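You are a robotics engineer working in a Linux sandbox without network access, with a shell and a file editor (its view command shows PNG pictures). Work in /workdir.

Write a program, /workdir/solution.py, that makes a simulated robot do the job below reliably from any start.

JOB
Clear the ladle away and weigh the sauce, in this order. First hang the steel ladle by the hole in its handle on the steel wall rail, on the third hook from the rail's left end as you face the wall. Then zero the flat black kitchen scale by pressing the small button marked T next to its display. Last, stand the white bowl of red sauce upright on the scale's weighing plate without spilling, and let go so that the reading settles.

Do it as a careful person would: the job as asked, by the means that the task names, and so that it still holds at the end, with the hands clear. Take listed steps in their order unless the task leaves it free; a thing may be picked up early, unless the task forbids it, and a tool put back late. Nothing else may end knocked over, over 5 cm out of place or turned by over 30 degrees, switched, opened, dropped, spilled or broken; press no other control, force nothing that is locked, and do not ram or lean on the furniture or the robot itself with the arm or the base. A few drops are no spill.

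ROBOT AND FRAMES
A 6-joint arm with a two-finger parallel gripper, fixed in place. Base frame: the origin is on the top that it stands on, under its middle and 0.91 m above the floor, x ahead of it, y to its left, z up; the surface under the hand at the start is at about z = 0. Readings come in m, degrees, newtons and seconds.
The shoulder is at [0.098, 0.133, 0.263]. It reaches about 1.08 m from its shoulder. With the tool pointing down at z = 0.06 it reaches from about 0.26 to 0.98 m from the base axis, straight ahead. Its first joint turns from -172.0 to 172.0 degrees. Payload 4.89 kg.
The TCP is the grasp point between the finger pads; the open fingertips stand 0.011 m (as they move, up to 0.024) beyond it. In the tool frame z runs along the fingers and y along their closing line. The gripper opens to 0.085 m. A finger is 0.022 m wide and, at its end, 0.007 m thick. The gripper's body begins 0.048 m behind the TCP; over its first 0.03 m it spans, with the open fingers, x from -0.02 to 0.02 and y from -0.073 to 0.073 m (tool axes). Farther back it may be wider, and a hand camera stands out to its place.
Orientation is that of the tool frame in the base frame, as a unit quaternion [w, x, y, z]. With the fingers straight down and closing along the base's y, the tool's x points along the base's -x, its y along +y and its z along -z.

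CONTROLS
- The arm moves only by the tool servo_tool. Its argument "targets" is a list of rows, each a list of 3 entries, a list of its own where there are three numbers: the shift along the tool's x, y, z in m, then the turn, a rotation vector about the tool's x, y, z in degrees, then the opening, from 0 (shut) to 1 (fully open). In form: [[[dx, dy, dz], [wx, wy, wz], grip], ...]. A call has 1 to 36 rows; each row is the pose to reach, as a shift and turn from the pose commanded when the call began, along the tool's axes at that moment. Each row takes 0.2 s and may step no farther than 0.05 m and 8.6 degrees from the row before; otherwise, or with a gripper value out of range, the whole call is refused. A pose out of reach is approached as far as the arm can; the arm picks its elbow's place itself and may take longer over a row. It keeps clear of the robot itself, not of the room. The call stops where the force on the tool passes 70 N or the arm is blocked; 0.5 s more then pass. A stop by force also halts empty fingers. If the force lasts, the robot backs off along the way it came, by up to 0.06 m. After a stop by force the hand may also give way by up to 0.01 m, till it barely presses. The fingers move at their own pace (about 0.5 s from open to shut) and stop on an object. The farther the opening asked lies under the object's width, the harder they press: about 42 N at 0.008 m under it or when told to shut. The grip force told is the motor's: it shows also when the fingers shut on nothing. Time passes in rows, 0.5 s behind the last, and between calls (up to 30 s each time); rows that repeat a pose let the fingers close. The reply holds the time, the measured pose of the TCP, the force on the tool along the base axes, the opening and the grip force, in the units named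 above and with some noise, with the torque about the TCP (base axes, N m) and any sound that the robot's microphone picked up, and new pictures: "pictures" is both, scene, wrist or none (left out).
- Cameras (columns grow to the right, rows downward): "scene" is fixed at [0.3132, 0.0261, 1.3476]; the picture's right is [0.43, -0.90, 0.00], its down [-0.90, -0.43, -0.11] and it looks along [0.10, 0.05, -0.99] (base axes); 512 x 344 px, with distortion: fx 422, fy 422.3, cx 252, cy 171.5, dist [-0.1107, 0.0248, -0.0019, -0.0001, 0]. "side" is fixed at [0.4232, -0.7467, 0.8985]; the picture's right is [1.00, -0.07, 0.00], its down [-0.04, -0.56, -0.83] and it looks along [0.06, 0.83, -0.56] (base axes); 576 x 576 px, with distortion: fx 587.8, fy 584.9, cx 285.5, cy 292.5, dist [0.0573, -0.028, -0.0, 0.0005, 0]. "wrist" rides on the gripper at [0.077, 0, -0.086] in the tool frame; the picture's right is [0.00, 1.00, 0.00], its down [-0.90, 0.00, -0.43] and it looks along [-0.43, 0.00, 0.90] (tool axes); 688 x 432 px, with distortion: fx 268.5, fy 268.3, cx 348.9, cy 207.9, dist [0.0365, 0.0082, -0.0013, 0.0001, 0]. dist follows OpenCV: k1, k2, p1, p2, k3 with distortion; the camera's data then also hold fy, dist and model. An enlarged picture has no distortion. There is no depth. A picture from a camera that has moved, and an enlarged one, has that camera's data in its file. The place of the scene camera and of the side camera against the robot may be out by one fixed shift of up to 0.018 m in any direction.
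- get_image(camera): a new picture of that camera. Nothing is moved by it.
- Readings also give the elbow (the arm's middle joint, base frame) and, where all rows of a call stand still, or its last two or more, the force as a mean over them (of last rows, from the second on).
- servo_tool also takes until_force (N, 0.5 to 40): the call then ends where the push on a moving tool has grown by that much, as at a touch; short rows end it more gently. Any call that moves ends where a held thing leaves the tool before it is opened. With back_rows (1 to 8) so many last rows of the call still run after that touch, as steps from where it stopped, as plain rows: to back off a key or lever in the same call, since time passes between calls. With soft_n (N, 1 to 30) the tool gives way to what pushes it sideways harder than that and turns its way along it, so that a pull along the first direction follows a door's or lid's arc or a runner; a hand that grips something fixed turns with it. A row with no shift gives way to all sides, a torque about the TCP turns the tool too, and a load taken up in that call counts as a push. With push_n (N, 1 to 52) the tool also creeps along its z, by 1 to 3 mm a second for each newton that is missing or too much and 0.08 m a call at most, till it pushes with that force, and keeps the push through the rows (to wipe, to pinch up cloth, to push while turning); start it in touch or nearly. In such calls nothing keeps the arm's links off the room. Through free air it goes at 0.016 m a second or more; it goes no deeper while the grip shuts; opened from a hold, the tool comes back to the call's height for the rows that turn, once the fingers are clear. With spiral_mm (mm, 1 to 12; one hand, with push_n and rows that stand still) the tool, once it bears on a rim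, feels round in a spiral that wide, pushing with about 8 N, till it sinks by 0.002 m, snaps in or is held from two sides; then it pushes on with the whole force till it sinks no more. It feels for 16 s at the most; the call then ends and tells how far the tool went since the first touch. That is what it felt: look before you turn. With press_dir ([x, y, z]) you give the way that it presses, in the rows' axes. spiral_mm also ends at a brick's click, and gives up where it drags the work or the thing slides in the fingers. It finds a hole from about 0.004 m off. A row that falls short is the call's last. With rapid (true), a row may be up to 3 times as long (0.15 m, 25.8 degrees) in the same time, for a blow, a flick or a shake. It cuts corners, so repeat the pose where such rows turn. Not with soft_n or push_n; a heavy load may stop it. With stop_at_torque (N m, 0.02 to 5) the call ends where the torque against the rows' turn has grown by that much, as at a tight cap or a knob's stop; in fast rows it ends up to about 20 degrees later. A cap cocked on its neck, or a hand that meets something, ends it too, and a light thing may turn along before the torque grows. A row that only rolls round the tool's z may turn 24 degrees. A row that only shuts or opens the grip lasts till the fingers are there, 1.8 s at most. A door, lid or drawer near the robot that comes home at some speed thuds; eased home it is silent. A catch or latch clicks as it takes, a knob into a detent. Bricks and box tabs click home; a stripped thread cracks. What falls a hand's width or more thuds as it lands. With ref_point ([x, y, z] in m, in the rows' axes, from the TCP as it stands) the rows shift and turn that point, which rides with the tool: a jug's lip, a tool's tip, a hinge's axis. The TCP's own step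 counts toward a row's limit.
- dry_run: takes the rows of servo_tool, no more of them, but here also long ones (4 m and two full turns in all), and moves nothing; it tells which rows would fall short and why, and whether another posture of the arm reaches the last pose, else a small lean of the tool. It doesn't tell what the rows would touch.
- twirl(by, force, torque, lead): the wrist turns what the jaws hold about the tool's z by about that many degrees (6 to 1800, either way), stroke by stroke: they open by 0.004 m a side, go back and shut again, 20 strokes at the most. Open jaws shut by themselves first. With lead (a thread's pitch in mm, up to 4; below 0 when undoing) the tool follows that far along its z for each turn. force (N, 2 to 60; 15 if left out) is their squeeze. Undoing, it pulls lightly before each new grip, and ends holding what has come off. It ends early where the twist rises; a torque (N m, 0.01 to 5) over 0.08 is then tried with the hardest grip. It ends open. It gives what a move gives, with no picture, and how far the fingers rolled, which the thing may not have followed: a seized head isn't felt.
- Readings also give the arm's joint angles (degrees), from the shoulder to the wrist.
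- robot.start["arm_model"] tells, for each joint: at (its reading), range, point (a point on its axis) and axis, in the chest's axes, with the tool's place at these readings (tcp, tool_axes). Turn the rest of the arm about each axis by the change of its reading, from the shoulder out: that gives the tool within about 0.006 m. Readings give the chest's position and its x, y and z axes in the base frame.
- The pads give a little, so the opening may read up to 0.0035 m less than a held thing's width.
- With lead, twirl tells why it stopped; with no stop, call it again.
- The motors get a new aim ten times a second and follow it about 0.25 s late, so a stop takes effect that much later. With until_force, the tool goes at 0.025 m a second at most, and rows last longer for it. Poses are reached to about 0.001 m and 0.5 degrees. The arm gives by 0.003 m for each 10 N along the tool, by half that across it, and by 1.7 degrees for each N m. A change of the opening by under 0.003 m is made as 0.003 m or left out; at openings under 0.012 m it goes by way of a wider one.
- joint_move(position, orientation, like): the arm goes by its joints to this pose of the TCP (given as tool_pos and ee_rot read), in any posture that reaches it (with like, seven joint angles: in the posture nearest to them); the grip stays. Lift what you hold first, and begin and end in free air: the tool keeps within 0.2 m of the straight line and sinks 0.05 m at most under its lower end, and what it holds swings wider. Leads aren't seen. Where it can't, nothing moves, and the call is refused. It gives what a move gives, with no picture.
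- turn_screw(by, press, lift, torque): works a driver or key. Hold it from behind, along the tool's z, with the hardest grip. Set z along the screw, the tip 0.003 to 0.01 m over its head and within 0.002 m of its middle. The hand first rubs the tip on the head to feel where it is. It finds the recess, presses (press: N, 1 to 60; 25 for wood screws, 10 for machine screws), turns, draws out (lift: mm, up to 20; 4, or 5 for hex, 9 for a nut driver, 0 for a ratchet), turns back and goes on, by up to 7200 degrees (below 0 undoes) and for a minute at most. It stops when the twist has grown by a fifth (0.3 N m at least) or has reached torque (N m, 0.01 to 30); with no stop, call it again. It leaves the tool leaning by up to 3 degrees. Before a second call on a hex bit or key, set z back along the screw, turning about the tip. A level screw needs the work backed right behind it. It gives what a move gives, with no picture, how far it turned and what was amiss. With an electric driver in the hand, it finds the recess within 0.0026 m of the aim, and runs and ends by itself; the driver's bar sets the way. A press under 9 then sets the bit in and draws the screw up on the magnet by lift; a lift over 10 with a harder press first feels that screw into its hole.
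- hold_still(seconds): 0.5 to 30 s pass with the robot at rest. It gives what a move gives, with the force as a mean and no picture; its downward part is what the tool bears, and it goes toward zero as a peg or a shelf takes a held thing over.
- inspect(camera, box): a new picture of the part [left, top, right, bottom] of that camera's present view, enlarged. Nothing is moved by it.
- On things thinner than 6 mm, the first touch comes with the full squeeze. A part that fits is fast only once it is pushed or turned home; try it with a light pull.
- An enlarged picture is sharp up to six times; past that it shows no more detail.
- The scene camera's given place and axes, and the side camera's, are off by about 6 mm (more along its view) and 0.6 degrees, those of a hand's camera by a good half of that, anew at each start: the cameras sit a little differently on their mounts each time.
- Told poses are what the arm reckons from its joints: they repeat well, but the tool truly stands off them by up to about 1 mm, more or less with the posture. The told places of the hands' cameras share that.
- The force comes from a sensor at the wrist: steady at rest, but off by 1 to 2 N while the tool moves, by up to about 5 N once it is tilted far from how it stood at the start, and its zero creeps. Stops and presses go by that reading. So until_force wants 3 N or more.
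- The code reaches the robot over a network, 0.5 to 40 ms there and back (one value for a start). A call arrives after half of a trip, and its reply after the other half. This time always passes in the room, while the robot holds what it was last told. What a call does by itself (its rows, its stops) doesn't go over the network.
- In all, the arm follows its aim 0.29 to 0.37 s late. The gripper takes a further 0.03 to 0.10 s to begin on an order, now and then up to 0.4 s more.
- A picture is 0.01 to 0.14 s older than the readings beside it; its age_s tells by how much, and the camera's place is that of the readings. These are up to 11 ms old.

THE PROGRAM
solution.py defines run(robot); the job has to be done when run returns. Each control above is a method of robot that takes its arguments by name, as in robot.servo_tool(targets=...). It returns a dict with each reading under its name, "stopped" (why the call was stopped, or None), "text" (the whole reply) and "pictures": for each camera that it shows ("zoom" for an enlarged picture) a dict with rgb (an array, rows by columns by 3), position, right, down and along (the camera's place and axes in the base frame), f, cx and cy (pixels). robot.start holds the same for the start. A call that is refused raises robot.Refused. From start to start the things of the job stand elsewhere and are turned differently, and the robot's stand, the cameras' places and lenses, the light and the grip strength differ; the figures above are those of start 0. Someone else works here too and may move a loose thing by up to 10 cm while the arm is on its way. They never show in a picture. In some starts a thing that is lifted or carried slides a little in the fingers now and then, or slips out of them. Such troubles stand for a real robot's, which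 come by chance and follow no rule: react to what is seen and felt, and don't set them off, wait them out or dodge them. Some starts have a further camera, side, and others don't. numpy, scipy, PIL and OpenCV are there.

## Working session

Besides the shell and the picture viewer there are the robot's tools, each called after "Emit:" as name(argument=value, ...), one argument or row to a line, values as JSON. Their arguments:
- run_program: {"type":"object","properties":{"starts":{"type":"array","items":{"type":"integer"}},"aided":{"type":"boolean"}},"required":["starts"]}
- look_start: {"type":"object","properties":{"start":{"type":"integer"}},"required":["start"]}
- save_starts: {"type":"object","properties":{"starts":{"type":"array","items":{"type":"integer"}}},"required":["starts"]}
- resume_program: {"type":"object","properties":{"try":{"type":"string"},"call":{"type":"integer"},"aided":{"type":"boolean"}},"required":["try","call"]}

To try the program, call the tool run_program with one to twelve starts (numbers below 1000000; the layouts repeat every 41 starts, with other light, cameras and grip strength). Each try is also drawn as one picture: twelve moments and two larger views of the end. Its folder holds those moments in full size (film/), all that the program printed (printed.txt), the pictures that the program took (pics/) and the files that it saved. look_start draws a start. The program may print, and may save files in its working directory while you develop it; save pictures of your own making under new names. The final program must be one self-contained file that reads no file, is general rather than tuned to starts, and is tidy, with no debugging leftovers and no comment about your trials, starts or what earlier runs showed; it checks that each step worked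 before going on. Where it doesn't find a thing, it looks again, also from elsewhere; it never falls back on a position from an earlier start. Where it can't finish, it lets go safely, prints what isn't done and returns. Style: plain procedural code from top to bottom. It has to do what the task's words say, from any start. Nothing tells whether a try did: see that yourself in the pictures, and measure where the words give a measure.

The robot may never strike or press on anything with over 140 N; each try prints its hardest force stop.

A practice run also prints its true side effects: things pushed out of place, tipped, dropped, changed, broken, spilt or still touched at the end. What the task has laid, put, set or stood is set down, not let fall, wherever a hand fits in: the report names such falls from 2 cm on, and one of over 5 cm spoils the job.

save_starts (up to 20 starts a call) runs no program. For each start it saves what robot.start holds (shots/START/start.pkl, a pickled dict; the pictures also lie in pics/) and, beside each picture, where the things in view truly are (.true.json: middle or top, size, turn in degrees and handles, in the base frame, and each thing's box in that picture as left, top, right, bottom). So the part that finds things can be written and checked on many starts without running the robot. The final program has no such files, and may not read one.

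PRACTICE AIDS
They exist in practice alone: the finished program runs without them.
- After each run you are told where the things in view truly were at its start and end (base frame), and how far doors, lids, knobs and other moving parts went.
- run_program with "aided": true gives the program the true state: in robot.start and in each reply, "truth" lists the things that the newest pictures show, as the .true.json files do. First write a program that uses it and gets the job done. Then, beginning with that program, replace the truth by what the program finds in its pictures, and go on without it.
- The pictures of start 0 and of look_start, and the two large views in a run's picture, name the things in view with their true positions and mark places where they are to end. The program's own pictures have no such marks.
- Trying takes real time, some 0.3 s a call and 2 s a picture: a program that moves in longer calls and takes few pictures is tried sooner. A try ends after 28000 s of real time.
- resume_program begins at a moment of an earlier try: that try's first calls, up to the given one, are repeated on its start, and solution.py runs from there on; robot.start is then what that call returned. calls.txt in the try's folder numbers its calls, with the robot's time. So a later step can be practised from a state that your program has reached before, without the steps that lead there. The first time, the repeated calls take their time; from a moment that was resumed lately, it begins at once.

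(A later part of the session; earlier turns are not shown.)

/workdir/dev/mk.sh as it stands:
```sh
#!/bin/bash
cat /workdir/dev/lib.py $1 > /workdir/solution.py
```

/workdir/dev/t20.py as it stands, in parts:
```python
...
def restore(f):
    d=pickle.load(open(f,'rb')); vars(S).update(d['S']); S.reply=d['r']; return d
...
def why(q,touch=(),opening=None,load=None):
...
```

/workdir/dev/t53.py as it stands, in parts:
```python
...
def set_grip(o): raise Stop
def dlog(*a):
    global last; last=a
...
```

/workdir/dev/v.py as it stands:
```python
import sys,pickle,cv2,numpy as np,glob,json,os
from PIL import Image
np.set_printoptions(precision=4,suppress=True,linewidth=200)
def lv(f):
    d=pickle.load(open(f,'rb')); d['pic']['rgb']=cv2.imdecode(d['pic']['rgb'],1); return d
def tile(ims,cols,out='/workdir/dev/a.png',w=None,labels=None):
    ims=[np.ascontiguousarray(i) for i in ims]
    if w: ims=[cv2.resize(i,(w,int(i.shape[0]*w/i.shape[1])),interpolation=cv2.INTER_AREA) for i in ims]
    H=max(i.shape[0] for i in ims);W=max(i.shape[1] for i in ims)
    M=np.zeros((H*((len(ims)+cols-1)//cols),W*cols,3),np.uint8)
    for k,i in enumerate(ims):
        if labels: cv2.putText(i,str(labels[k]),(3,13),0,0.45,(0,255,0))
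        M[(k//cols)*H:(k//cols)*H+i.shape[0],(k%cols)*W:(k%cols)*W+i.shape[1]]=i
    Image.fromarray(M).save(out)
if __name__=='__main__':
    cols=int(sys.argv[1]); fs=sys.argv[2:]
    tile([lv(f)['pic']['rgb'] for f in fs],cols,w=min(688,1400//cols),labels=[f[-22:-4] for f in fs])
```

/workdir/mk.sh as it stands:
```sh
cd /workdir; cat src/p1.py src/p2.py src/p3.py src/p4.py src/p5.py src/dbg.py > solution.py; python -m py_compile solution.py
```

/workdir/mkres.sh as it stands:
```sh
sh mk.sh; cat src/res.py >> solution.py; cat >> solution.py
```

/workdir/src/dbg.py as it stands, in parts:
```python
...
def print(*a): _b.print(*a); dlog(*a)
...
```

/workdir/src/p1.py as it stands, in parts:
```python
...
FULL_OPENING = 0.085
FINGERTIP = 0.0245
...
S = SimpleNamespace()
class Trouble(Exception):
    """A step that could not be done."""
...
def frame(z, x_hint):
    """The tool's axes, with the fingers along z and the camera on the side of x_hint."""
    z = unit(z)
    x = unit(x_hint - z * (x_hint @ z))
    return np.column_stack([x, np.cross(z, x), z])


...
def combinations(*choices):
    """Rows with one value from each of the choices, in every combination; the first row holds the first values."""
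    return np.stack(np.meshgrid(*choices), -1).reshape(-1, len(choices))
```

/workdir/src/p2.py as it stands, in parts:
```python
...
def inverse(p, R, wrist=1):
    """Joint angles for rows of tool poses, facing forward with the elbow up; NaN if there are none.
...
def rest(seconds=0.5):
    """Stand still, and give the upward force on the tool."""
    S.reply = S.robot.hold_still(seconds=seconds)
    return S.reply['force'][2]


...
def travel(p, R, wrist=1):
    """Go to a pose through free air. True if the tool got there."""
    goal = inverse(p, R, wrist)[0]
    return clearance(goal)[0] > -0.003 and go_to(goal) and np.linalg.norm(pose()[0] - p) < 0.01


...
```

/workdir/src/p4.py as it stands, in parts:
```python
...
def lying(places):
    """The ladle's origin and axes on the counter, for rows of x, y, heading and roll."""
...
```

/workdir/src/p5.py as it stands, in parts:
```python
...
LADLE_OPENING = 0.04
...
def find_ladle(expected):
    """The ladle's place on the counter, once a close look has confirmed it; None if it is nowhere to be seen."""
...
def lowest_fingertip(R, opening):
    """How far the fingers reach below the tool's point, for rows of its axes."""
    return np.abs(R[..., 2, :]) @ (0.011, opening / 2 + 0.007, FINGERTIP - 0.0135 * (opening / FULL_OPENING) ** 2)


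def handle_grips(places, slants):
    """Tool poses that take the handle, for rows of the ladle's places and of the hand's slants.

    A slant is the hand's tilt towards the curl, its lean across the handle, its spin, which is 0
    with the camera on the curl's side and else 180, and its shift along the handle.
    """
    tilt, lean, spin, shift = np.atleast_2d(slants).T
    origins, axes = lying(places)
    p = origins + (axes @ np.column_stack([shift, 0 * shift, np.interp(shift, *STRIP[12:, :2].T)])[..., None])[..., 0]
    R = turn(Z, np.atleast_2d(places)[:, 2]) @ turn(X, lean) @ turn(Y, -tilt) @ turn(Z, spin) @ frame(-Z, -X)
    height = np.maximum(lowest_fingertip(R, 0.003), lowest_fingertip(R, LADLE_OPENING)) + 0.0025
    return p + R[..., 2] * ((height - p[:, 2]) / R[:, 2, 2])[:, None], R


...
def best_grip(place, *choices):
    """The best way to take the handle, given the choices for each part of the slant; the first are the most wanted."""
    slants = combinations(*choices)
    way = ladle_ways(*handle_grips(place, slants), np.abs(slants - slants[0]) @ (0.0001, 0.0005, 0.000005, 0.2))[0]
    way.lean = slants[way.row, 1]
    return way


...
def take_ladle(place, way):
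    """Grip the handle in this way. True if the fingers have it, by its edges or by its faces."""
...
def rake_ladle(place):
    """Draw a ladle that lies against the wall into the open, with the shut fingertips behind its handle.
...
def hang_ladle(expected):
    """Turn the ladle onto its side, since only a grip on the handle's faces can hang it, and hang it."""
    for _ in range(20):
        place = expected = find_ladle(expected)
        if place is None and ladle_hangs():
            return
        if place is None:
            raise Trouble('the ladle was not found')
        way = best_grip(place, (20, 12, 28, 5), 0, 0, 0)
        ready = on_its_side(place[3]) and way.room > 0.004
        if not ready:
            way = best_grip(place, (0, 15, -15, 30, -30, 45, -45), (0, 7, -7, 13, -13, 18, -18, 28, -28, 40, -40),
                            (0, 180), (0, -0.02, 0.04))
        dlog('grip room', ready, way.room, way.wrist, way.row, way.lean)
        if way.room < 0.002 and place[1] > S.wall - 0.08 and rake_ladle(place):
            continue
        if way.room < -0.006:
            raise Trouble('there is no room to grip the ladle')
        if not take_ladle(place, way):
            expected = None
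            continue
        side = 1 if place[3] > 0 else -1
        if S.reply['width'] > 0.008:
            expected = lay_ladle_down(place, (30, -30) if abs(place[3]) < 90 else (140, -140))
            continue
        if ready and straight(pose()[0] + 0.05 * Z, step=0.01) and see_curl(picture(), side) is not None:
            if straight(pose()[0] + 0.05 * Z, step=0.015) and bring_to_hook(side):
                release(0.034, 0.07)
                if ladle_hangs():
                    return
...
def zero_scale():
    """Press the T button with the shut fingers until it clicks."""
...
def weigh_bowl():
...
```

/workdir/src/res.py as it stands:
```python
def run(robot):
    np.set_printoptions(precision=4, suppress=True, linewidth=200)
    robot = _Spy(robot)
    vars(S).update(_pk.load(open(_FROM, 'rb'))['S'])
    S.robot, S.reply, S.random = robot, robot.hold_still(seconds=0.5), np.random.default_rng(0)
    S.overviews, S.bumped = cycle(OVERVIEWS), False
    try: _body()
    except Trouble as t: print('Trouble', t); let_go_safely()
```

```bash
cd /workdir && grep -H "^grip room False" runs/0[34]*/log.txt | awk '$7!=0 && $7!="0.0" && $7!=""{print $1,$4,$5,$6,$7}' | grep -v start304 | head -20; grep -H "^rake" runs/*/log.txt | cut -c1-150 | head -20; cat dev/t20.py
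```

```text
runs/040_start112/log.txt:grip 2.3361138285906552e-05 -1 456 -40.0
runs/041_start205/log.txt:grip 0.019053352676980016 1 177 -13.0
runs/028_start25/log.txt:rake -0.009189909512485613 -1 2 50 20 [0.0497 0.0428 0.0346 0.0276]
runs/028_start25/log.txt:rake -0.009178892174700304 -1 2 50 20 [0.05   0.0431 0.0351 0.0282]
runs/028_start25/log.txt:rake -0.009186220416610262 -1 2 50 20 [0.0496 0.0428 0.0348 0.0279]
runs/028_start25/log.txt:rake -0.009163711141483732 -1 2 50 20 [0.05   0.043  0.0348 0.0278]
runs/028_start25/log.txt:rake -0.010486697418588785 -1 3 40 20 [0.0502 0.0434 0.0354 0.0285]
runs/028_start25/log.txt:rake -0.009180439010645074 -1 2 50 20 [0.0501 0.0431 0.035  0.028 ]
runs/028_start25/log.txt:rake -0.00917614646849791 -1 2 50 20 [0.0499 0.0431 0.0351 0.0282]
runs/028_start25/log.txt:rake -0.0091778930686306 -1 2 50 20 [0.0498 0.043  0.0351 0.0282]
runs/028_start25/log.txt:rake -0.009188139690788112 -1 2 50 20 [0.0504 0.0432 0.0348 0.0275]
runs/028_start25/log.txt:rake -0.0091870888617952 -1 2 50 20 [0.0497 0.0427 0.0346 0.0277]
runs/028_start25/log.txt:rake -0.009181579840408557 -1 2 50 20 [0.0498 0.0427 0.0343 0.027 ]
runs/028_start25/log.txt:rake -0.00918410158455718 -1 2 50 20 [0.0498 0.043  0.0349 0.028 ]
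runs/028_start25/log.txt:rake -0.010546875619375631 -1 3 40 20 [0.0487 0.0419 0.0339 0.027 ]
runs/030_start25/log.txt:rake 0.010473698476718144 1 3 50 35 180 [0.05   0.0432 0.0352 0.0283]
runs/030_start25/log.txt:rake 0.01047369847671839 1 3 50 35 180 [0.0495 0.0427 0.0347 0.0278]
runs/030_start25/log.txt:rake 0.010473698476718172 1 3 50 35 180 [0.0502 0.0432 0.0351 0.0281]
runs/030_start25/log.txt:rake 0.010473698476715455 1 2 50 35 0 [0.0495 0.0425 0.0343 0.0273]
runs/030_start25/log.txt:rake 0.010473698476715653 1 2 50 35 0 [0.0496 0.0429 0.035  0.0282]
runs/030_start25/log.txt:rake 0.01047369847671539 1 2 50 35 0 [0.0497 0.0429 0.035  0.0281]
runs/030_start25/log.txt:rake 0.010473698476718162 1 3 50 35 180 [0.0497 0.0427 0.0345 0.0274]
from h import *
def dlog(*a): pass
def restore(f):
    d=pickle.load(open(f,'rb')); vars(S).update(d['S']); S.reply=d['r']; return d
if __name__=='__main__':
    d=restore('/workdir/runs/020_start46/v16.pkl')
    plate, lift = np.append(S.scale[:2], SCALE_TOP), CARRY_HEIGHT * Z
    touch = ('counter', 'scale', 'bowl', 'over the bowl')
    for deg in range(0,360,45):
        out=heading(deg)
        for side in (1,-1):
            R = frame(-Z - 0.306 * out, side * np.cross(Z, out))
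            reach = (RIM_RADIUS - 0.003) * out + (RIM_HEIGHT - 0.002) * Z
            p=S.bowl+reach; g=plate+reach
            load = [((S.bowl + 0.04 * Z - p) @ R, RIM_RADIUS)]
            print(deg,side,room_at(p,R,touch,BOWL_OPENING),room_at(g,R,touch,BOWL_OPENING),room_along(p+lift,R,g+lift,R,touch,0.012,load))
def why(q,touch=(),opening=None,load=None):
    q=np.atleast_2d(q)
    if np.isnan(q).any(): return 'unreachable'
    opening = S.reply['width'] if opening is None else opening
    centres, radii, parts = spheres(q, opening, S.load if load is None else load)
    outer = np.isin(parts, ('wrist', 'hand', 'finger', 'load'))
    res=[]
    g=np.where(parts != 'shoulder', stand_distance(centres) - radii + 0.03 * ~outer, 1); res.append((g.min(),'stand',parts[g.min(0).argmin()]))
    for name, box in keep_out().items():
        exempt = np.isin(parts, ('finger', 'load', 'hand' if name in ('ladle', 'bowl') else '')) & (name in touch)
        exempt |= (parts != 'load') & (name == 'over the bowl')
        exempt |= np.isin(parts, ('shoulder', 'upper arm')) & (name == 'bottles')
        g=np.where(exempt, 1, box_distance(centres, *box) - radii); res.append((g.min(),name,parts[g.min(0).argmin()]))
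    res.append((clearance(q,touch,opening,load).min()+1e-9,'self',''))
    a=min(res); return '%.3f %s/%s'%a
if __name__=='__main__':
    for deg in range(0,360,45):
        out=heading(deg)
        for side in (1,-1):
            R = frame(-Z - 0.306 * out, side * np.cross(Z, out))
            reach = (RIM_RADIUS - 0.003) * out + (RIM_HEIGHT - 0.002) * Z
            p=S.bowl+reach; g=plate+reach
            load = [((S.bowl + 0.04 * Z - p) @ R, RIM_RADIUS)]
            print(deg,side,why(inverse(g,R),touch,BOWL_OPENING),'|',why(inverse(*line(p+lift,R,g+lift,R,0.015)),touch,0.012,load),inverse(g,R).round())
```

```bash
cd /workdir && sed -n 1,40p runs/040_start112/log.txt | cut -c1-170; for f in $(grep -l "^rake" runs/*/log.txt); do echo $f $(grep -c "^rake" $f) $(tail -1 $f | cut -c1-60); done
```

```text
  hold_ t=122 [0.204 0.187 0.181] [ -2 -24   0 147  96  76  83] w 0.0851 F [-1.0, -0.2, 0.3]  
  servo t=124 [0.204 0.187 0.181] [ -2 -24   0 147  96  76  83] w 0.0851 F [-1.0, -0.1, 0.3]  
  servo t=126 [0.181 0.19  0.202] [  8 -39   0 150  98  81 124] w 0.0851 F [0.1, -0.5, -0.1]  
  pic 1 find_ladle>look_at>counter_picture
ladle [   0.1302    0.2541  -87.3704 -163.9903] 0.5127258310431619
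grip room False 2.3361138285906552e-05 -1 456 -40.0
  servo t=131 [0.181 0.19  0.202] [  8 -39   0 150  98  81 124] w 0.0405 F [0.1, -0.4, 0.0]  
  servo t=134 [0.258 0.214 0.268] [-12 -18   0 135  74  61  75] w 0.0405 F [-1.7, 1.3, 0.1]  
  servo t=138 [0.413 0.226 0.295] [-28  22   0 134  10  15 -30] w 0.0405 F [-1.0, 2.4, 0.2]  
  joint t=139 [0.475 0.192 0.19 ] [-29  22   0 134  11 -15 -30] w 0.0405 F [0.5, 2.0, -0.2]  
  servo t=141 [0.425 0.167 0.111] [-36  40   0 133 -18 -28 -78] w 0.0405 F [1.4, 2.3, -0.3]  
  servo t=143 [0.302 0.178 0.078] [-33  43   0 136 -35 -52 -90] w 0.0405 F [-0.1, 1.7, -0.5]  
  servo t=145 [0.174 0.192 0.07 ] [ -29   57    0  139  -39  -68 -116] w 0.0405 F [-1.3, 1.2, 0.5]  
  servo t=148 [0.144 0.234 0.037] [ -20   64    0  139  -29  -62 -109] w 0.0405 F [-1.9, 1.0, 0.3]  
  servo t=150 [0.143 0.234 0.039] [ -20   63    0  140  -29  -62 -108] w 0.0071 F [-3.5, 1.7, 6.5]  
  hold_ t=151 [0.143 0.234 0.039] [ -20   63    0  140  -29  -62 -108] w 0.0071 F [-3.4, 1.6, 6.8]  
  servo t=152 [0.145 0.233 0.078] [ -20   56    0  142  -34  -62 -110] w 0.0039 F [-1.5, 1.0, -0.8]  
  servo t=157 [0.357 0.079 0.141] [ -53   27    0  139  -42  -51 -106] w 0.0039 F [0.6, 2.3, -1.7]  
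  servo t=160 [0.492 0.127 0.161] [-38  21   0 146  55 -15 -28] w 0.0039 F [1.1, 1.5, -1.9]  
  joint t=161 [0.401 0.199 0.208] [-38  21   0 146  55  15 -27] w 0.0039 F [-0.2, 2.6, -1.4]  
  servo t=165 [0.378 0.178 0.085] [-25  15   0 154 148  48  47] w 0.0039 F [-0.2, 2.4, -0.6]  
  hold_ t=166 [0.378 0.178 0.085] [-25  15   0 154 148  48  46] w 0.0039 F [-0.1, 2.5, -0.8]  
  servo t=169 [0.378 0.177 0.037] [-25  30   0 154 162  48  46] w 0.0039 F [0.4, 0.8, 0.4] stopped in row 5: the force on the tool changed by as much as was asked; the co
  servo t=170 [0.378 0.178 0.037] [-25  30   0 154 162  48  46] w 0.04 F [0.5, 1.2, -0.2]  
  servo t=172 [0.376 0.127 0.086] [-34  12   0 153 136  52  35] w 0.04 F [-0.4, 2.7, -0.4]  
  servo t=174 [0.376 0.127 0.086] [-34  12   0 153 136  52  35] w 0.0851 F [-0.2, 2.4, -0.6]  
  servo t=176 [0.376 0.15  0.172] [  3  -8   0 142 134  90  93] w 0.0851 F [0.2, -0.2, -0.4]  
  pic 2 find_ladle>look_at>counter_picture
ladle [  0.3734   0.1933 -75.9906 -54.3057] 0.48128985073978214
grip room True 0.02237013095443753 1 1 0
  servo t=181 [0.376 0.15  0.172] [  3  -8   0 142 134  90  93] w 0.0396 F [0.1, -0.4, -0.3]  
  servo t=183 [0.37  0.208 0.088] [ 21  13   0 141 152 102  97] w 0.0396 F [0.1, -1.3, 0.0]  
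  servo t=186 [0.372 0.196 0.028] [ 19  25   0 143 166 102  95] w 0.0396 F [-0.1, -0.5, 0.6]  
  servo t=188 [0.372 0.196 0.028] [ 19  25   0 143 166 102  95] w 0.0037 F [0.2, -0.1, 0.5]  
  servo t=190 [0.372 0.195 0.078] [ 19  14   0 142 155 102  95] w 0.0037 F [-0.3, -0.8, -1.5]  
  pic 3 _body>hang_ladle
curl [ 0.0568 -0.0136  0.0046  9.6568 12.1018] 0.7194996702099103 [-0.0535 -0.0942 -0.4523]
  servo t=192 [0.372 0.195 0.128] [ 19   5   0 140 143 102  95] w 0.0037 F [0.3, -0.7, -0.4]  
hang room 0.013369782223535583 1 0
  servo t=196 [0.401 0.251 0.484] [-20 -14   0 113  32  24  34] w 0.0037 F [-1.4, 3.1, -0.8]  
runs/028_start25/log.txt 13 Not done: hanging the ladle, zeroing the scale, weighing the
runs/030_start25/log.txt 20 servo t=492 [0.226 0.214 0.18 ] [-14 -4 0 144 86 62 1
runs/031_start25/log.txt 1 Trouble the ladle was not found
runs/036_start25/log.txt 1 bowl [ 0.6602 -0.0721 0.018 ] [ 0.6683 -0.0817 -0.8406]
runs/038_start130/log.txt 2 Done: the ladle hangs on the third hook, the scale was zeroe
```

```bash
cd /workdir && python - <<'E'
s=open('src/p5.py').read()
s=s.replace('''    with the camera on the curl's side and else 180, and its shift along the handle.
    """''','''    with the camera on the curl's side and else 180, and its shift along the handle.
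    The place is NaN where the counter keeps the pads from reaching down to the handle.
    """''')
s=s.replace('''lowest_fingertip(R, LADLE_OPENING)) + 0.0025
    return p + R''','''lowest_fingertip(R, LADLE_OPENING)) + 0.0025
    height[height - np.abs(R[:, 2]) @ (0.011, 0, FINGERTIP) > p[:, 2] - 0.001] = np.nan
    return p + R''')
s=s.replace('''    for _ in range(20):
        place = expected = find_ladle(expected)''','''    missed = False
    for _ in range(30):
        place = expected = find_ladle(expected)''')
s=s.replace('''        if way.room < 0.002 and place[1] > S.wall - 0.08 and rake_ladle(place):
            continue
        if way.room < -0.006:
            raise Trouble('there is no room to grip the ladle')
        if not take_ladle(place, way):
            expected = None
            continue
''','''        if (way.room < 0.002 or missed) and place[1] > S.wall - 0.08 and rake_ladle(place):
            missed = False
            continue
        if way.room < -0.006:
            raise Trouble('there is no room to grip the ladle')
        missed = not take_ladle(place, way)
        if missed:
            expected = None
            continue
''')
open('src/p5.py','w').write(s)
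E
sh mk.sh; cd dev; cat > t54.py <<'E'
from t20 import *
import h
NEW=((0, 15, -15, 30, -30, 45, -45), (0, 7, -7, 13, -13, 18, -18, 28, -28, 40, -40), (0, 180), (0, -0.02, 0.04))
for f,place in (('/workdir/runs/041_start304/v21.pkl',[0.3643,0.3747,-9.6524,38.12]),('/workdir/runs/040_start112/v01.pkl',[0.1302,0.2541,-87.37,-163.99])):
    restore(f); S.load=[]; place=np.array(place)
    w=best_grip(place,*NEW); print(w.room,combinations(*NEW)[w.row],why(inverse(w.p,w.R,w.wrist),('counter',),LADLE_OPENING,[]))
for roll in (0,20,40,55,90,130,170):
    place=np.array([0.4,0.1,0,roll]); print(roll,lying(place)[0][0,2].round(4),[(sh,[l for l in (0,7,13,18,28,40) if not np.isnan(handle_grips(place,(0,l,0,sh))[0]).any()][-1:]) for sh in (-0.02,0,0.04)])
E
python t54.py; grep -n "268\.\|t=268\| 268" ../runs/041_start304/calls.txt | cut -c1-120 | head
```

```text
-0.005967162239597522 [-45.  28.   0.   0.] -0.006 wall/finger
2.6362867092868253e-05 [-45. -40.   0.   0.] 0.000 stand/hand
0 0.0138 [(-0.02, [28]), (0, [28]), (0.04, [7])]
20 0.0149 [(-0.02, [28]), (0, [28]), (0.04, [13])]
40 0.0154 [(-0.02, [28]), (0, [28]), (0.04, [18])]
55 0.0157 [(-0.02, [28]), (0, [28]), (0.04, [18])]
90 0.0166 [(-0.02, [28]), (0, [28]), (0.04, [40])]
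130 0.0211 [(-0.02, [28]), (0, [40]), (0.04, [40])]
170 0.0207 [(-0.02, [18]), (0, [40]), (0.04, [40])]
123:123 268.5 s hold_still
```

```bash
cd /workdir && sh mkres.sh <<'E'
_FROM = '/workdir/runs/041_start304/v20.pkl'
def _body():
    S.load = []; S.grip = 0.0
    hang_ladle(np.array([0.43, 0.21, 0, 0])); zero_scale(); weigh_bowl(); print('Done')
E
cd dev; python t53.py 0 2>&1 | tail -32 | cut -c1-150
```

```text
038_start155 [ -0.24  -0.1  -59.7    0.  ] old -0.013 new -0.008 [-45.    -7.     0.     0.04] -0.008 bottles/finger 0.5s
038_start29 [ -0.24  -0.15 -11.7   90.  ] old -0.014 new -0.005 [-45.   -28.     0.     0.04] -0.005 bottles/finger 0.4s
038_start29 [ -0.24  -0.11 -61.91 -55.  ] old -0.009 new -0.005 [-45.   -13.     0.     0.04] -0.005 bottles/finger 0.4s
275 [0.9891 0.9964 0.0073]
```

Emit:
resume_program(
  try="041_start304",
  call=123,
  aided=true,
)

```text
start 304: the program ran to its end; ended at 1327 s after 336 calls; force stops 1, the hardest at 78 N; side effects: none; picture: runs/042_start304/film.png
truly, at the start (base frame, m): sauce ladle middle [0.497, 0.144, 0.03], turned 48.0 degrees; third utensil rail hook top [0.4, 0.339, 0.515], turned 0.0 degrees; kitchen scale tare button middle [0.861, -0.136, 0.019], slid to -0.0 (shut 0.0, open 0.002); small bowl middle [0.429, -0.076, 0.034], turned -75.0 degrees; kitchen scale pan top [0.806, -0.032, 0.018], turned 0.0 degrees; left wall cupboard door middle [0.65, 0.077, 0.969], turned to 0.0 degrees (shut 0.0, open 108.0)
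truly, at the end (base frame, m): sauce ladle middle [0.409, 0.339, 0.42], turned 170.0 degrees; third utensil rail hook top [0.4, 0.339, 0.515], turned 0.0 degrees; kitchen scale tare button middle [0.861, -0.136, 0.019], slid to -0.0 (shut 0.0, open 0.002); small bowl middle [0.809, -0.032, 0.052], turned -108.0 degrees; kitchen scale pan top [0.806, -0.032, 0.018], turned 0.0 degrees; kitchen scale middle [0.806, -0.05, 0.009], turned 0.0 degrees; blender speed dial middle [0.8, 0.165, 0.085], turned to 0.0 degrees (shut 0.0, open 120.0); blender jug middle [0.825, 0.258, 0.253], turned 0.0 degrees; blender drive middle [0.8, 0.258, 0.147], turned to -0.0 degrees (shut 0.0, open 180.0); blender lid middle [0.8, 0.258, 0.362], turned 0.0 degrees; blender middle [0.8, 0.258, 0.075], turned 0.0 degrees; stand mixer beater middle [1.11, 0.048, 0.131], turned to 0.0 degrees (shut 0.0, open 180.0); mixer bowl middle [1.128, 0.048, 0.116], turned 0.0 degrees; stand mixer head middle [1.11, 0.129, 0.286], turned to 0.0 degrees (shut 0.0, open 50.0); stand mixer middle [1.11, 0.118, 0.112], turned 0.0 degrees; kitchen unit cupboard drawer middle [0.937, 0.025, -0.132], slid to 0.0 (shut 0.0, open 0.475)
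truly, parts that move: kitchen scale tare button slides from 0 (shut) to 2 (open) mm: -0 at the start, -0 to 1.6 on the way, -0 at the end; left wall cupboard door turns from 0 (shut) to 108 (open) degrees: 0 at the start, 0 to 0 on the way, 0 at the end; blender speed dial turns from 0 (shut) to 120 (open) degrees: 0 at the start, 0 to 0 on the way, 0 at the end; blender drive turns from 0 (shut) to 180 (open) degrees: -0 at the start, -0 to -0 on the way, -0 at the end; top kitchen unit drawer slides from 0 (shut) to 475 (open) mm: 0 at the start, 0 to 0 on the way, 0 at the end; second kitchen unit drawer slides from 0 (shut) to 475 (open) mm: 0 at the start, 0 to 0 on the way, 0 at the end; spray bottle trigger turns from 0 (shut) to 20 (open) degrees: -0 at the start, -0 to -0 on the way, -0 at the end; stand mixer beater turns from 0 (shut) to 180 (open) degrees: 0 at the start, 0 to 0 on the way, 0 at the end
Done
```

```bash
cd /workdir && grep -n "^ladle \[\|^grip room\|^rake\|^curl\|^hang\|left the tool\|limit\|blocked\|^route\|^press\|^bowl\|^scale" runs/042_start304/log.txt | sed 's/\([0-9]\.[0-9][0-9][0-9]\)[0-9]*/\1/g; s/  */ /g' | cut -c1-150 | head -110
```

```text
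5:ladle [ 0.364 0.374 -9.512 40.445] 0.454
9:ladle [ 0.367 0.374 -10.133 40.011] 0.555
10:grip room False -0.006 1 330 28.0
11:rake 0.013 1 3 30 0 270 [0.023 0.024 0.026 0.027]
21:ladle [ 0.365 0.378 -5.628 4.718] 0.498
22:grip room False -0.012 1 306 28.0
23:rake 0.013 1 3 30 0 270 [0.018 0.021 0.023 0.025]
33:ladle [ 0.364 0.364 -0.425 5.284] 0.560
34:grip room False 0.000 1 294 28.0
35:rake 0.013 1 1 30 0 270 [0.035 0.035 0.034 0.034]
45:ladle [ 0.384 0.294 37.756 1.661] 0.606
49:ladle [ 0.385 0.295 36.991 -1.639] 0.596
50:grip room False 0.025 1 0 0.0
56: servo t=366 [0.423 0.193 0.084] [ -6 17 0 134 133 66 -40] w 0.0 F [0.2, 0.7, -0.1] stopped in row 6: the held thing left the tool; the commanded p
61:ladle [ 0.395 0.211 39.461 63.355] 0.546
65:ladle [ 0.395 0.211 40.145 63.726] 0.580
66:grip room True 0.031 1 1 0
73:curl [ 0.058 0.015 0.000 10.402 13.662 ] 0.517 [-0.059 -0.153 -0.448]
74: servo t=392 [0.394 0.21 0.129] [ 8 3 0 147 161 83 -31] w 0.0 F [1.0, 1.7, 0.0] stopped in row 5: the held thing left the tool; the commanded pose 
79:ladle [ 0.35 0.232 28.374 65.750] 0.474
83:ladle [ 0.349 0.231 28.828 64.912] 0.586
84:grip room True 0.028 1 1 0
91:curl [ 0.059 0.015 -0.002 18.019 13.169] 0.521 [-0.112 -0.122 -0.446]
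92: servo t=417 [0.346 0.231 0.128] [ 16 0 0 151 163 87 -13] w 0.0 F [1.5, 1.9, 0.1] stopped in row 5: the held thing left the tool; the commanded pos
97:ladle [ 0.321 0.23 43.635 -57.784] 0.579
101:ladle [ 0.321 0.232 42.263 -54.798] 0.552
102:grip room True 0.024 1 3 0
109:curl [ 0.057 -0.012 0.01 3.838 11.074] 0.557 [-0.113 -0.154 -0.451]
111:hang room 0.020 1 0
113:hang room 0.020 1 0
119: servo t=462 [0.44 0.261 0.182] [ 9 10 0 120 116 75 -68] w 0.085 F [0.9, 0.1, -1.4] stopped in row 27: the force on the tool passed its limit at 7
124:ladle [ 0.292 0.341 179.880 -41.110] 0.241
175:ladle [ 0.486 0.091 163.963 38.276] 0.507
176:grip room True 0.044 1 1 0
183:curl [ 0.054 0.013 0.001 13.927 11.803] 0.605 [ 0.137 -0.275 -0.448]
185:hang room 0.016 1 0
186: servo t=726 [0.412 0.201 0.324] [-16 -7 0 120 77 50 -58] w 0.0 F [0.9, 1.9, -1.2] stopped in row 22: the held thing left the tool; the commanded 
191:ladle [ 0.277 0.290 -3.113 55.759] 0.427
195:ladle [ 0.275 0.289 -3.677 61.605] 0.594
196:grip room False 0.040 1 24 0.0
203: servo t=765 [0.3 0.277 0.079] [ 20 18 0 129 119 80 21] w 0.0 F [0.0, 0.1, -1.6] stopped in row 1: the held thing left the tool; the commanded pos
208:ladle [ 0.282 0.325 -14.280 -52.908] 0.612
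212:ladle [ 0.283 0.323 -14.157 -60.132] 0.590
213:grip room False 0.015 1 24 0.0
228:ladle [ 0.384 0.188 10.027 -38.825] 0.607
229:grip room True 0.029 1 1 0
236:curl [ 0.056 -0.011 0.004 9.388 10.949] 0.601 [-0.07 -0.172 -0.451]
238:hang room 0.015 1 0
240:hang room 0.015 1 0
245:curl [ 0.056 -0.013 0.005 8.129 12.200] 0.561 [-0.002 -0.044 0.026]
246: servo t=859 [0.402 0.306 0.486] [-11 -16 0 115 45 16 45] w 0.0 F [3.8, 3.7, -0.6] stopped in row 6: the held thing left the tool; the commanded p
254:hangs [ 13.542 -13.317 -2.692 -0.003 -0.004 -0.002] 0.113
258:hangs [20.362 0.841 -2.268 -0.000 -0.002 -0.001] 0.109
262:hangs [-3.902 1.924 -4.866 0.004 0.002 -0.001 ] 0.104
267:ladle [ 0.516 0.318 -170.608 -52.868] 0.348
275:ladle [ 0.514 0.321 -168.497 -61.832] 0.607
276:grip room False 0.016 1 87 -7.0
284: servo t=958 [0.512 0.277 0.077] [ 16 26 0 121 149 89 -2] w 0.0 F [1.5, 2.0, -0.6] stopped in row 2: the held thing left the tool; the commanded p
290:ladle [ 0.509 0.313 -156.268 -43.943] 0.593
294:ladle [ 0.509 0.314 -155.830 -40.871] 0.624
295:grip room False 0.017 1 3 0.0
303: servo t=1007 [0.509 0.274 0.078] [ 18 26 0 120 148 93 -8] w 0.0 F [0.3, 2.5, -0.8] stopped in row 2: the held thing left the tool; the commanded 
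308:ladle [ 0.520 0.291 -141.337 -97.496] 0.437
309:grip room True 0.019 1 3 0
316:curl [ 0.054 -0.014 0.017 -4.587 12.689] 0.505 [ 0.154 -0.001 -0.459]
318:hang room 0.009 1 4
319: servo t=1045 [0.399 0.25 0.205] [ 4 16 0 111 85 67 103] w 0.0 F [0.0, 0.1, -3.4] stopped in row 10: the held thing left the tool; the commanded p
324:ladle [ 0.311 0.332 -90.701 -42.540] 0.478
328:ladle [ 0.311 0.332 -90.249 -38.598] 0.520
329:grip room False 0.025 1 24 0.0
344:ladle [ 0.411 0.198 -79.181 -64.036] 0.519
345:grip room True 0.026 1 0 0
352:curl [ 0.055 -0.013 -0.004 17.763 12.283] 0.575 [-0.012 -0.086 -0.451 ]
354:hang room 0.007 1 4
357:hang room 0.007 1 4
362:curl [ 0.051 -0.012 -0.010 21.366 10.701] 0.389 [ 0.000 -0.051 0.023]
367:curl [ 0.059 -0.010 0.039 -24.873 10.993] 0.228 [0.001 0.049 0.025]
368:hang room -0.000 1 8
373:curl [ 0.059 -0.010 0.032 -18.335 10.728] 0.227 [0.002 0.042 0.027]
388:hangs [-1.73 -0.691 4.569 0.002 0.000 0.001] 0.548
392:press room 0.030 1 0
398:scale again [ 0.000 0.000 -0.155 ] 0.551
401:press [ 0.000 0.000 -0.002] True
407:scale under bowl [-0.001 0.000 1.216] 0.360
408:bowl [ 0.429 -0.076 0. ] [ 0.806 -0.031 -0.458]
409:route [214.945 -32.998 0.112 0.000] 0.028 -1
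413:bowl again [-0.000 0.001 0. ] 0.641
420:scale under bowl [-0.001 -0.000 -3.410] 0.182
429:scale under bowl [-0.001 0.000 -0.533] 0.340
430:bowl [ 0.809 -0.031 0.018 ] [ 0.806 -0.031 -0.458]
```

```bash
cd /workdir && sed -n '110,128p;362,388p' runs/042_start304/log.txt | sed 's/\([0-9]\.[0-9][0-9][0-9]\)[0-9]*/\1/g; s/  */ /g' | cut -c1-230
```

```text
 servo t=442 [0.32 0.231 0.129] [ 18 -3 0 149 151 88 -25] w 0.003 F [0.8, 1.5, -1.3] 
hang room 0.020 1 0
 servo t=448 [0.401 0.249 0.482] [-22 -11 0 114 22 22 20] w 0.0 F [2.3, 3.6, -1.4] 
hang room 0.020 1 0
 servo t=450 [0.401 0.28 0.484] [-16 -12 0 114 24 17 23] w 0.0 F [3.0, 2.9, -0.6] 
 hold_ t=451 [0.401 0.28 0.484] [-16 -12 0 114 24 17 23] w 0.0 F [3.0, 3.0, -0.6] 
 hold_ t=452 [0.401 0.28 0.484] [-16 -12 0 114 24 17 23] w 0.0 F [2.9, 2.8, -0.6] 
 servo t=454 [0.401 0.28 0.484] [-16 -12 0 114 25 17 24] w 0.085 F [3.4, 2.9, -0.7] 
 servo t=456 [0.41 0.208 0.37 ] [-29 -4 0 126 37 26 -1] w 0.085 F [3.0, 3.7, -0.1] 
 servo t=462 [0.44 0.261 0.182] [ 9 10 0 120 116 75 -68] w 0.085 F [0.9, 0.1, -1.4] stopped in row 27: the force on the tool passed its limit at 78 N (the readings are from after the stop); the 
 servo t=464 [0.406 0.272 0.169] [ 18 4 0 133 140 86 -65] w 0.085 F [0.9, 1.0, -1.3] stopped in row 5: the force on the tool changed by as much as was asked; the commanded pose now lies on the ro 
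 servo t=466 [0.417 0.263 0.17 ] [ 12 3 0 133 139 78 -79] w 0.085 F [1.6, -18.3, -5.7] 
 servo t=467 [0.405 0.276 0.174] [ 11 2 0 136 141 73 -53] w 0.085 F [0.8, 1.9, -0.9] 
 pic 16 find_ladle>look_at>counter_picture
ladle [ 0.292 0.341 179.880 -41.110] 0.241
 servo t=472 [0.405 0.276 0.174] [ 11 2 0 136 141 73 -53] w 0.085 F [0.7, 1.8, -1.0] 
 servo t=496 [ 0.5 -0.21 0.384] [-54 13 0 85 62 66 28] w 0.085 F [1.1, 2.9, -0.8] 
 pic 17 find_ladle>overview>counter_picture
ladle far [ 0.075 0.37 -60.725 21.861] 0.405
curl [ 0.051 -0.012 -0.010 21.366 10.701] 0.389 [ 0.000 -0.051 0.023]
 servo t=1144 [0.404 0.336 0.491] [ -5 -17 0 117 68 16 69] w 0.003 F [6.6, 5.4, 3.6] stopped in row 11: the force on the tool changed by as much as was asked; the commanded pose now lies on the r 
 hold_ t=1146 [0.404 0.336 0.491] [ -5 -17 0 117 66 16 68] w 0.003 F [6.3, 5.2, 4.9] 
 pic 50 _body>hang_ladle>bring_to_hook
hook [ 0.000 -0.000 0.000] 0.307
curl [ 0.059 -0.010 0.039 -24.873 10.993] 0.228 [0.001 0.049 0.025]
hang room -0.000 1 8
 servo t=1147 [0.404 0.336 0.491] [ -6 -17 0 117 66 16 68] w 0.003 F [5.4, 2.0, 1.2] stopped in row 1: the force on the tool changed by as much as was asked; the commanded pose now lies on the ro 
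 hold_ t=1148 [0.404 0.336 0.491] [ -6 -17 0 117 66 16 67] w 0.003 F [7.0, -0.4, 3.7] 
 pic 51 _body>hang_ladle>bring_to_hook
hook [-0.000 -0.000 0.000] 0.322
curl [ 0.059 -0.010 0.032 -18.335 10.728] 0.227 [0.002 0.042 0.027]
 servo t=1150 [0.404 0.336 0.491] [ -6 -17 0 117 66 16 67] w 0.003 F [7.1, -0.3, 3.7] 
 servo t=1150 [0.404 0.335 0.491] [ -6 -17 0 117 66 16 67] w 0.003 F [7.4, 2.2, 1.2] stopped in row 1: the force on the tool changed by as much as was asked; the commanded pose now lies on the ro 
 servo t=1151 [0.404 0.335 0.492] [ -6 -17 0 116 66 16 68] w 0.003 F [6.4, 0.9, 0.2] 
 servo t=1152 [0.404 0.333 0.492] [ -6 -17 0 116 65 16 67] w 0.003 F [3.7, 2.0, -1.1] stopped in row 1: the force on the tool changed by as much as was asked; the commanded pose now lies on the ro 
 servo t=1153 [0.402 0.334 0.496] [ -6 -17 0 116 64 16 66] w 0.003 F [2.5, 4.0, -2.8] 
 servo t=1154 [0.402 0.331 0.496] [ -6 -17 0 115 62 17 65] w 0.003 F [2.1, 3.8, -2.6] stopped in row 2: the force on the tool changed by as much as was asked; the commanded pose now lies on the ro 
 servo t=1155 [0.402 0.332 0.494] [ -6 -17 0 116 63 17 65] w 0.003 F [3.8, 2.8, -1.6] stopped in row 3: the force on the tool changed by as much as was asked; the commanded pose now lies on the ro 
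 servo t=1157 [0.402 0.332 0.494] [ -6 -17 0 116 63 17 65] w 0.034 F [3.1, 3.9, -1.9] 
 servo t=1160 [0.406 0.263 0.51 ] [-17 -15 0 108 37 25 44] w 0.034 F [2.4, 4.2, -1.7] 
 servo t=1162 [0.406 0.263 0.51 ] [-17 -15 0 108 37 25 44] w 0.085 F [2.6, 4.4, -1.6] 
 servo t=1166 [0.376 0.236 0.426] [-31 -19 0 131 15 16 17] w 0.085 F [3.7, 6.6, 0.3] 
 servo t=1171 [0.4 0.139 0.436] [-39 -5 0 117 23 39 0] w 0.085 F [2.7, 4.2, -0.8] 
 hold_ t=1173 [0.4 0.14 0.436] [-39 -5 0 117 23 39 0] w 0.085 F [2.8, 4.2, -0.5] 
 pic 52 _body>hang_ladle>ladle_hangs
hangs [-1.73 -0.691 4.569 0.002 0.000 0.001] 0.548
```

```bash
cd /workdir/dev && cat > t55.py <<'E'
from t20 import *
restore('/workdir/runs/042_start304/v16.pkl'); S.load=[]
for q in ([9,10,120,116,75,-68],[18,4,133,140,86,-65],[12,3,133,139,78,-79],[11,2,136,141,73,-53]):
    print(q, why(np.array(q,float),(),0.085,[]))
E
python t55.py; python v.py 2 ../runs/042_start304/v15.pkl ../runs/042_start304/v16.pkl ../runs/042_start304/v17.pkl ../runs/042_start304/v18.pkl; sed -n '128,176p' ../runs/042_start304/log.txt | sed 's/\([0-9]\.[0-9][0-9][0-9]\)[0-9]*/\1/g; s/  */ /g' | cut -c1-130; ls ../runs/042_start304/film
```

```text
[9, 10, 120, 116, 75, -68] 0.033 shelf/elbow
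[18, 4, 133, 140, 86, -65] 0.027 shelf/elbow
[12, 3, 133, 139, 78, -79] 0.027 shelf/elbow
[11, 2, 136, 141, 73, -53] 0.026 shelf/elbow
ladle far [ 0.075 0.37 -60.725 21.861] 0.405
 servo t=500 [ 0.5 -0.21 0.383] [-54 13 0 85 62 66 28] w 0.085 F [0.8, 2.9, -0.9] 
 servo t=501 [ 0.5 -0.21 0.383] [-54 13 0 85 62 66 28] w 0.085 F [0.9, 2.8, -1.0] 
 servo t=514 [0.434 0.042 0.247] [-31 -9 0 129 102 67 57] w 0.085 F [1.3, 1.1, -0.6] 
 pic 18 find_ladle>overview>counter_picture
ladle far [ 0.174 0.254 168.915 44.204] 0.307
 servo t=519 [0.434 0.042 0.247] [-31 -9 0 129 102 67 57] w 0.085 F [1.4, 1.2, -0.9] 
 servo t=534 [ 0.708 -0.174 0.305] [-37 31 0 72 83 61 46] w 0.085 F [1.6, 3.0, -0.7] 
 pic 19 find_ladle>overview>counter_picture
ladle far [ 0.429 0.040 -137.240 -132.030] 0.275
 servo t=538 [ 0.708 -0.174 0.305] [-37 31 0 72 83 61 46] w 0.085 F [1.5, 3.0, -0.6] 
 servo t=548 [0.616 0.028 0.306] [-25 14 0 98 92 59 61] w 0.085 F [1.7, 2.2, -1.1] 
 pic 20 find_ladle>overview>counter_picture
ladle far [ 0.048 0.347 -32.952 59.723] 0.309
 servo t=552 [0.616 0.028 0.306] [-25 14 0 98 92 59 61] w 0.085 F [1.3, 2.1, -0.7] 
 servo t=564 [ 0.402 -0.155 0.295] [-49 -5 0 114 88 84 41] w 0.085 F [0.2, 1.4, -1.4] 
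 pic 21 find_ladle>overview>counter_picture
ladle far [ 0.403 -0.148 172.422 -32.900] 0.238
 servo t=569 [ 0.402 -0.155 0.295] [-49 -5 0 114 88 84 41] w 0.085 F [0.3, 1.4, -1.1] 
 servo t=576 [ 0.364 -0.007 0.341] [-41 -13 0 116 68 76 50] w 0.085 F [0.8, 1.4, -1.6] 
 pic 22 find_ladle>overview>counter_picture
ladle far [ 0.071 0.373 -56.568 106.090] 0.295
 servo t=580 [ 0.365 -0.008 0.341] [-41 -13 0 116 68 76 50] w 0.085 F [0.4, 1.5, -1.7] 
 servo t=582 [ 0.365 -0.008 0.341] [-41 -13 0 116 68 76 50] w 0.085 F [0.2, 1.7, -1.8] 
 servo t=592 [ 0.499 -0.212 0.383] [-54 13 0 86 62 66 29] w 0.085 F [0.6, 3.1, -0.1] 
 pic 23 find_ladle>overview>counter_picture
ladle far [ 0.076 0.386 -64.272 105.184] 0.410
 servo t=597 [ 0.499 -0.212 0.383] [-54 13 0 86 62 67 29] w 0.085 F [0.7, 3.4, -0.1] 
 servo t=598 [ 0.499 -0.212 0.383] [-54 13 0 86 62 67 29] w 0.085 F [0.4, 3.2, -0.1] 
 servo t=611 [0.433 0.042 0.248] [-31 -9 0 128 101 67 56] w 0.085 F [0.8, 2.0, -0.4] 
 pic 24 find_ladle>overview>counter_picture
ladle far [ 0.020 0.284 -12.106 -80.498] 0.302
 servo t=615 [0.433 0.042 0.248] [-31 -9 0 128 101 67 56] w 0.085 F [0.5, 2.0, -0.6] 
 servo t=628 [0.194 0.196 0.18 ] [ -2 -28 0 150 96 74 -88] w 0.085 F [0.1, 0.4, -1.6] 
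 servo t=629 [0.194 0.196 0.18 ] [ -2 -28 0 150 97 74 -88] w 0.085 F [0.1, 0.4, -1.7] 
 servo t=635 [0.271 0.124 0.265] [ -3 -53 0 149 110 90 -96] w 0.085 F [1.5, 2.9, 0.5] ['heard: thud']
 servo t=641 [0.177 0.201 0.206] [ 14 -46 0 152 104 82 -90] w 0.085 F [0.4, 0.7, -0.3] 
 servo t=643 [0.177 0.201 0.206] [ 14 -46 0 152 104 82 -90] w 0.085 F [0.4, 0.9, -0.3] 
 servo t=652 [0.383 0.143 0.23 ] [ -4 -18 0 139 123 83 -57] w 0.085 F [1.0, 2.2, -0.7] 
 servo t=659 [0.485 0.053 0.279] [-19 5 0 108 86 76 13] w 0.085 F [0.0, 1.2, -1.8] 
 servo t=672 [ 0.708 -0.174 0.304] [-37 31 0 72 83 60 46] w 0.085 F [1.0, 3.1, 0.2] 
 pic 25 find_ladle>overview>counter_picture
ladle far [ 0.487 0.091 164.207 35.244] 0.559
 servo t=677 [ 0.708 -0.174 0.304] [-37 31 0 72 83 60 46] w 0.085 F [1.1, 3.2, 0.2] 
 servo t=693 [0.481 0.099 0.199] [ -7 1 0 127 126 87 -145] w 0.085 F [0.4, 1.0, 0.1] 
 servo t=695 [0.444 0.113 0.186] [ -3 -2 0 134 132 90 -167] w 0.085 F [1.5, 1.5, 0.2] 
 pic 26 find_ladle>look_at>counter_picture
ladle [ 0.486 0.091 163.963 38.276] 0.507
grip room True 0.044 1 1 0
00_0s.png
01_39s.png
02_83s.png
03_146s.png
04_208s.png
05_291s.png
06_411s.png
07_597s.png
08_791s.png
09_983s.png
10_1151s.png
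11_1327s.png
```

View /workdir/dev/a.png

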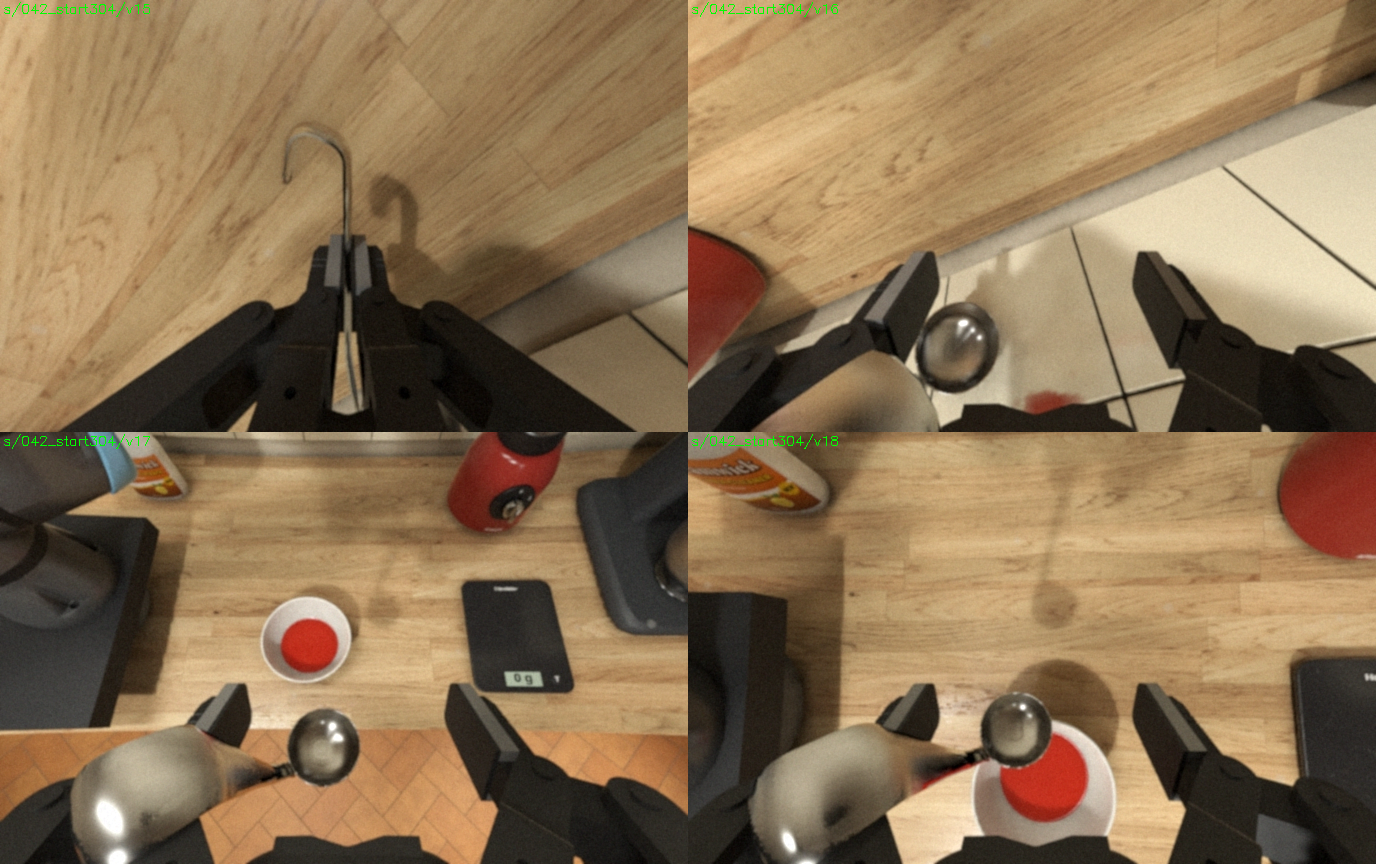

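```bash
cd /workdir && grep -n " 45[0-4]\.[0-9] s" runs/042_start304/calls.txt | cut -c1-100; cat runs/*/log.txt | grep -c "left the tool"; sh mkres.sh <<'E'
_FROM = '/workdir/runs/042_start304/v15.pkl'
def _body():
    S.load = []; S.grip = 0.0
    S.robot.get_image(camera='wrist'); S.robot.get_image(camera='scene')
    p = np.array([S.hook[0], S.wall - 0.2, 0.26])
    dlog(travel(p, frame(-Z, Y)))
    rest(1.0)
    S.robot.get_image(camera='wrist'); S.robot.get_image(camera='scene')
    set_grip(FULL_OPENING); rest(1.0)
    S.robot.get_image(camera='wrist')
E
```

```text
210:210 450.1 s servo_tool
211:211 451.1 s hold_still
212:212 452.1 s hold_still
213:213 454.0 s servo_tool
64
```

Emit:
resume_program(
  try="042_start304",
  call=212,
)

```text
start 304: the program ran to its end; ended at 464 s after 11 calls; force stops 0; side effects: none; picture: runs/043_start304/film.png
truly, at the start (base frame, m): sauce ladle middle [0.497, 0.144, 0.03], turned 48.0 degrees; third utensil rail hook top [0.4, 0.339, 0.515], turned 0.0 degrees; kitchen scale tare button middle [0.861, -0.136, 0.019], slid to -0.0 (shut 0.0, open 0.002); small bowl middle [0.429, -0.076, 0.034], turned -75.0 degrees; kitchen scale pan top [0.806, -0.032, 0.018], turned 0.0 degrees; left wall cupboard door middle [0.65, 0.077, 0.969], turned to 0.0 degrees (shut 0.0, open 108.0)
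truly, at the end (base frame, m): sauce ladle middle [0.378, 0.228, 0.024], turned 46.0 degrees; third utensil rail hook top [0.4, 0.339, 0.515], turned 0.0 degrees; kitchen scale tare button middle [0.861, -0.136, 0.019], slid to -0.0 (shut 0.0, open 0.002); small bowl middle [0.429, -0.076, 0.034], turned -75.0 degrees; kitchen scale pan top [0.806, -0.032, 0.018], turned 0.0 degrees; spray bottle middle [0.086, 0.288, 0.135], turned 0.0 degrees; blender lid middle [0.8, 0.258, 0.362], turned 0.0 degrees; blender jug middle [0.825, 0.258, 0.253], turned 0.0 degrees; blender drive middle [0.8, 0.258, 0.147], turned to -0.0 degrees (shut 0.0, open 180.0); blender speed dial middle [0.8, 0.165, 0.085], turned to 0.0 degrees (shut 0.0, open 120.0); top kitchen unit drawer middle [0.299, 0.025, -0.132], slid to 0.0 (shut 0.0, open 0.475); blender middle [0.8, 0.258, 0.075], turned 0.0 degrees
truly, parts that move: kitchen scale tare button slides from 0 (shut) to 2 (open) mm: -0 at the start, -0 to -0 on the way, -0 at the end; left wall cupboard door turns from 0 (shut) to 108 (open) degrees: 0 at the start, 0 to 0 on the way, 0 at the end; blender drive turns from 0 (shut) to 180 (open) degrees: -0 at the start, -0 to -0 on the way, -0 at the end; blender speed dial turns from 0 (shut) to 120 (open) degrees: 0 at the start, 0 to 0 on the way, 0 at the end; top kitchen unit drawer slides from 0 (shut) to 475 (open) mm: 0 at the start, 0 to 0 on the way, 0 at the end; second kitchen unit drawer slides from 0 (shut) to 475 (open) mm: 0 at the start, 0 to 0 on the way, 0 at the end
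```

```bash
cd /workdir/dev && cut -c1-170 ../runs/043_start304/log.txt; python v.py 2 ../runs/043_start304/v01.pkl ../runs/043_start304/v02.pkl ../runs/043_start304/v03.pkl ../runs/043_start304/v05.pkl
```

```text
  hold_ t=454 [0.404 0.28  0.484] [-16 -11   0 113  25  18  23] w 0.0 F [2.7, 3.1, 0.4]  
  pic 1 _body
  pic 2 _body
  servo t=457 [0.246 0.23  0.198] [  3 -13   0 139  97  69  51] w 0.0 F [-0.4, -0.1, -0.8]  
  servo t=459 [0.4   0.201 0.26 ] [ 11 -10   0 128 117  90 101] w 0.0 F [-0.1, 1.0, -0.2]  
True
  hold_ t=461 [0.4   0.201 0.26 ] [ 11 -10   0 128 117  90 101] w 0.0 F [-0.1, 1.1, -0.1]  
  pic 3 _body
  pic 4 _body
  servo t=462 [0.4   0.201 0.26 ] [ 11 -10   0 128 117  90 101] w 0.0853 F [0.1, 1.0, -0.3]  
  hold_ t=464 [0.4   0.201 0.26 ] [ 11 -10   0 128 117  90 101] w 0.0853 F [0.1, 1.2, -0.5]  
  pic 5 _body
```

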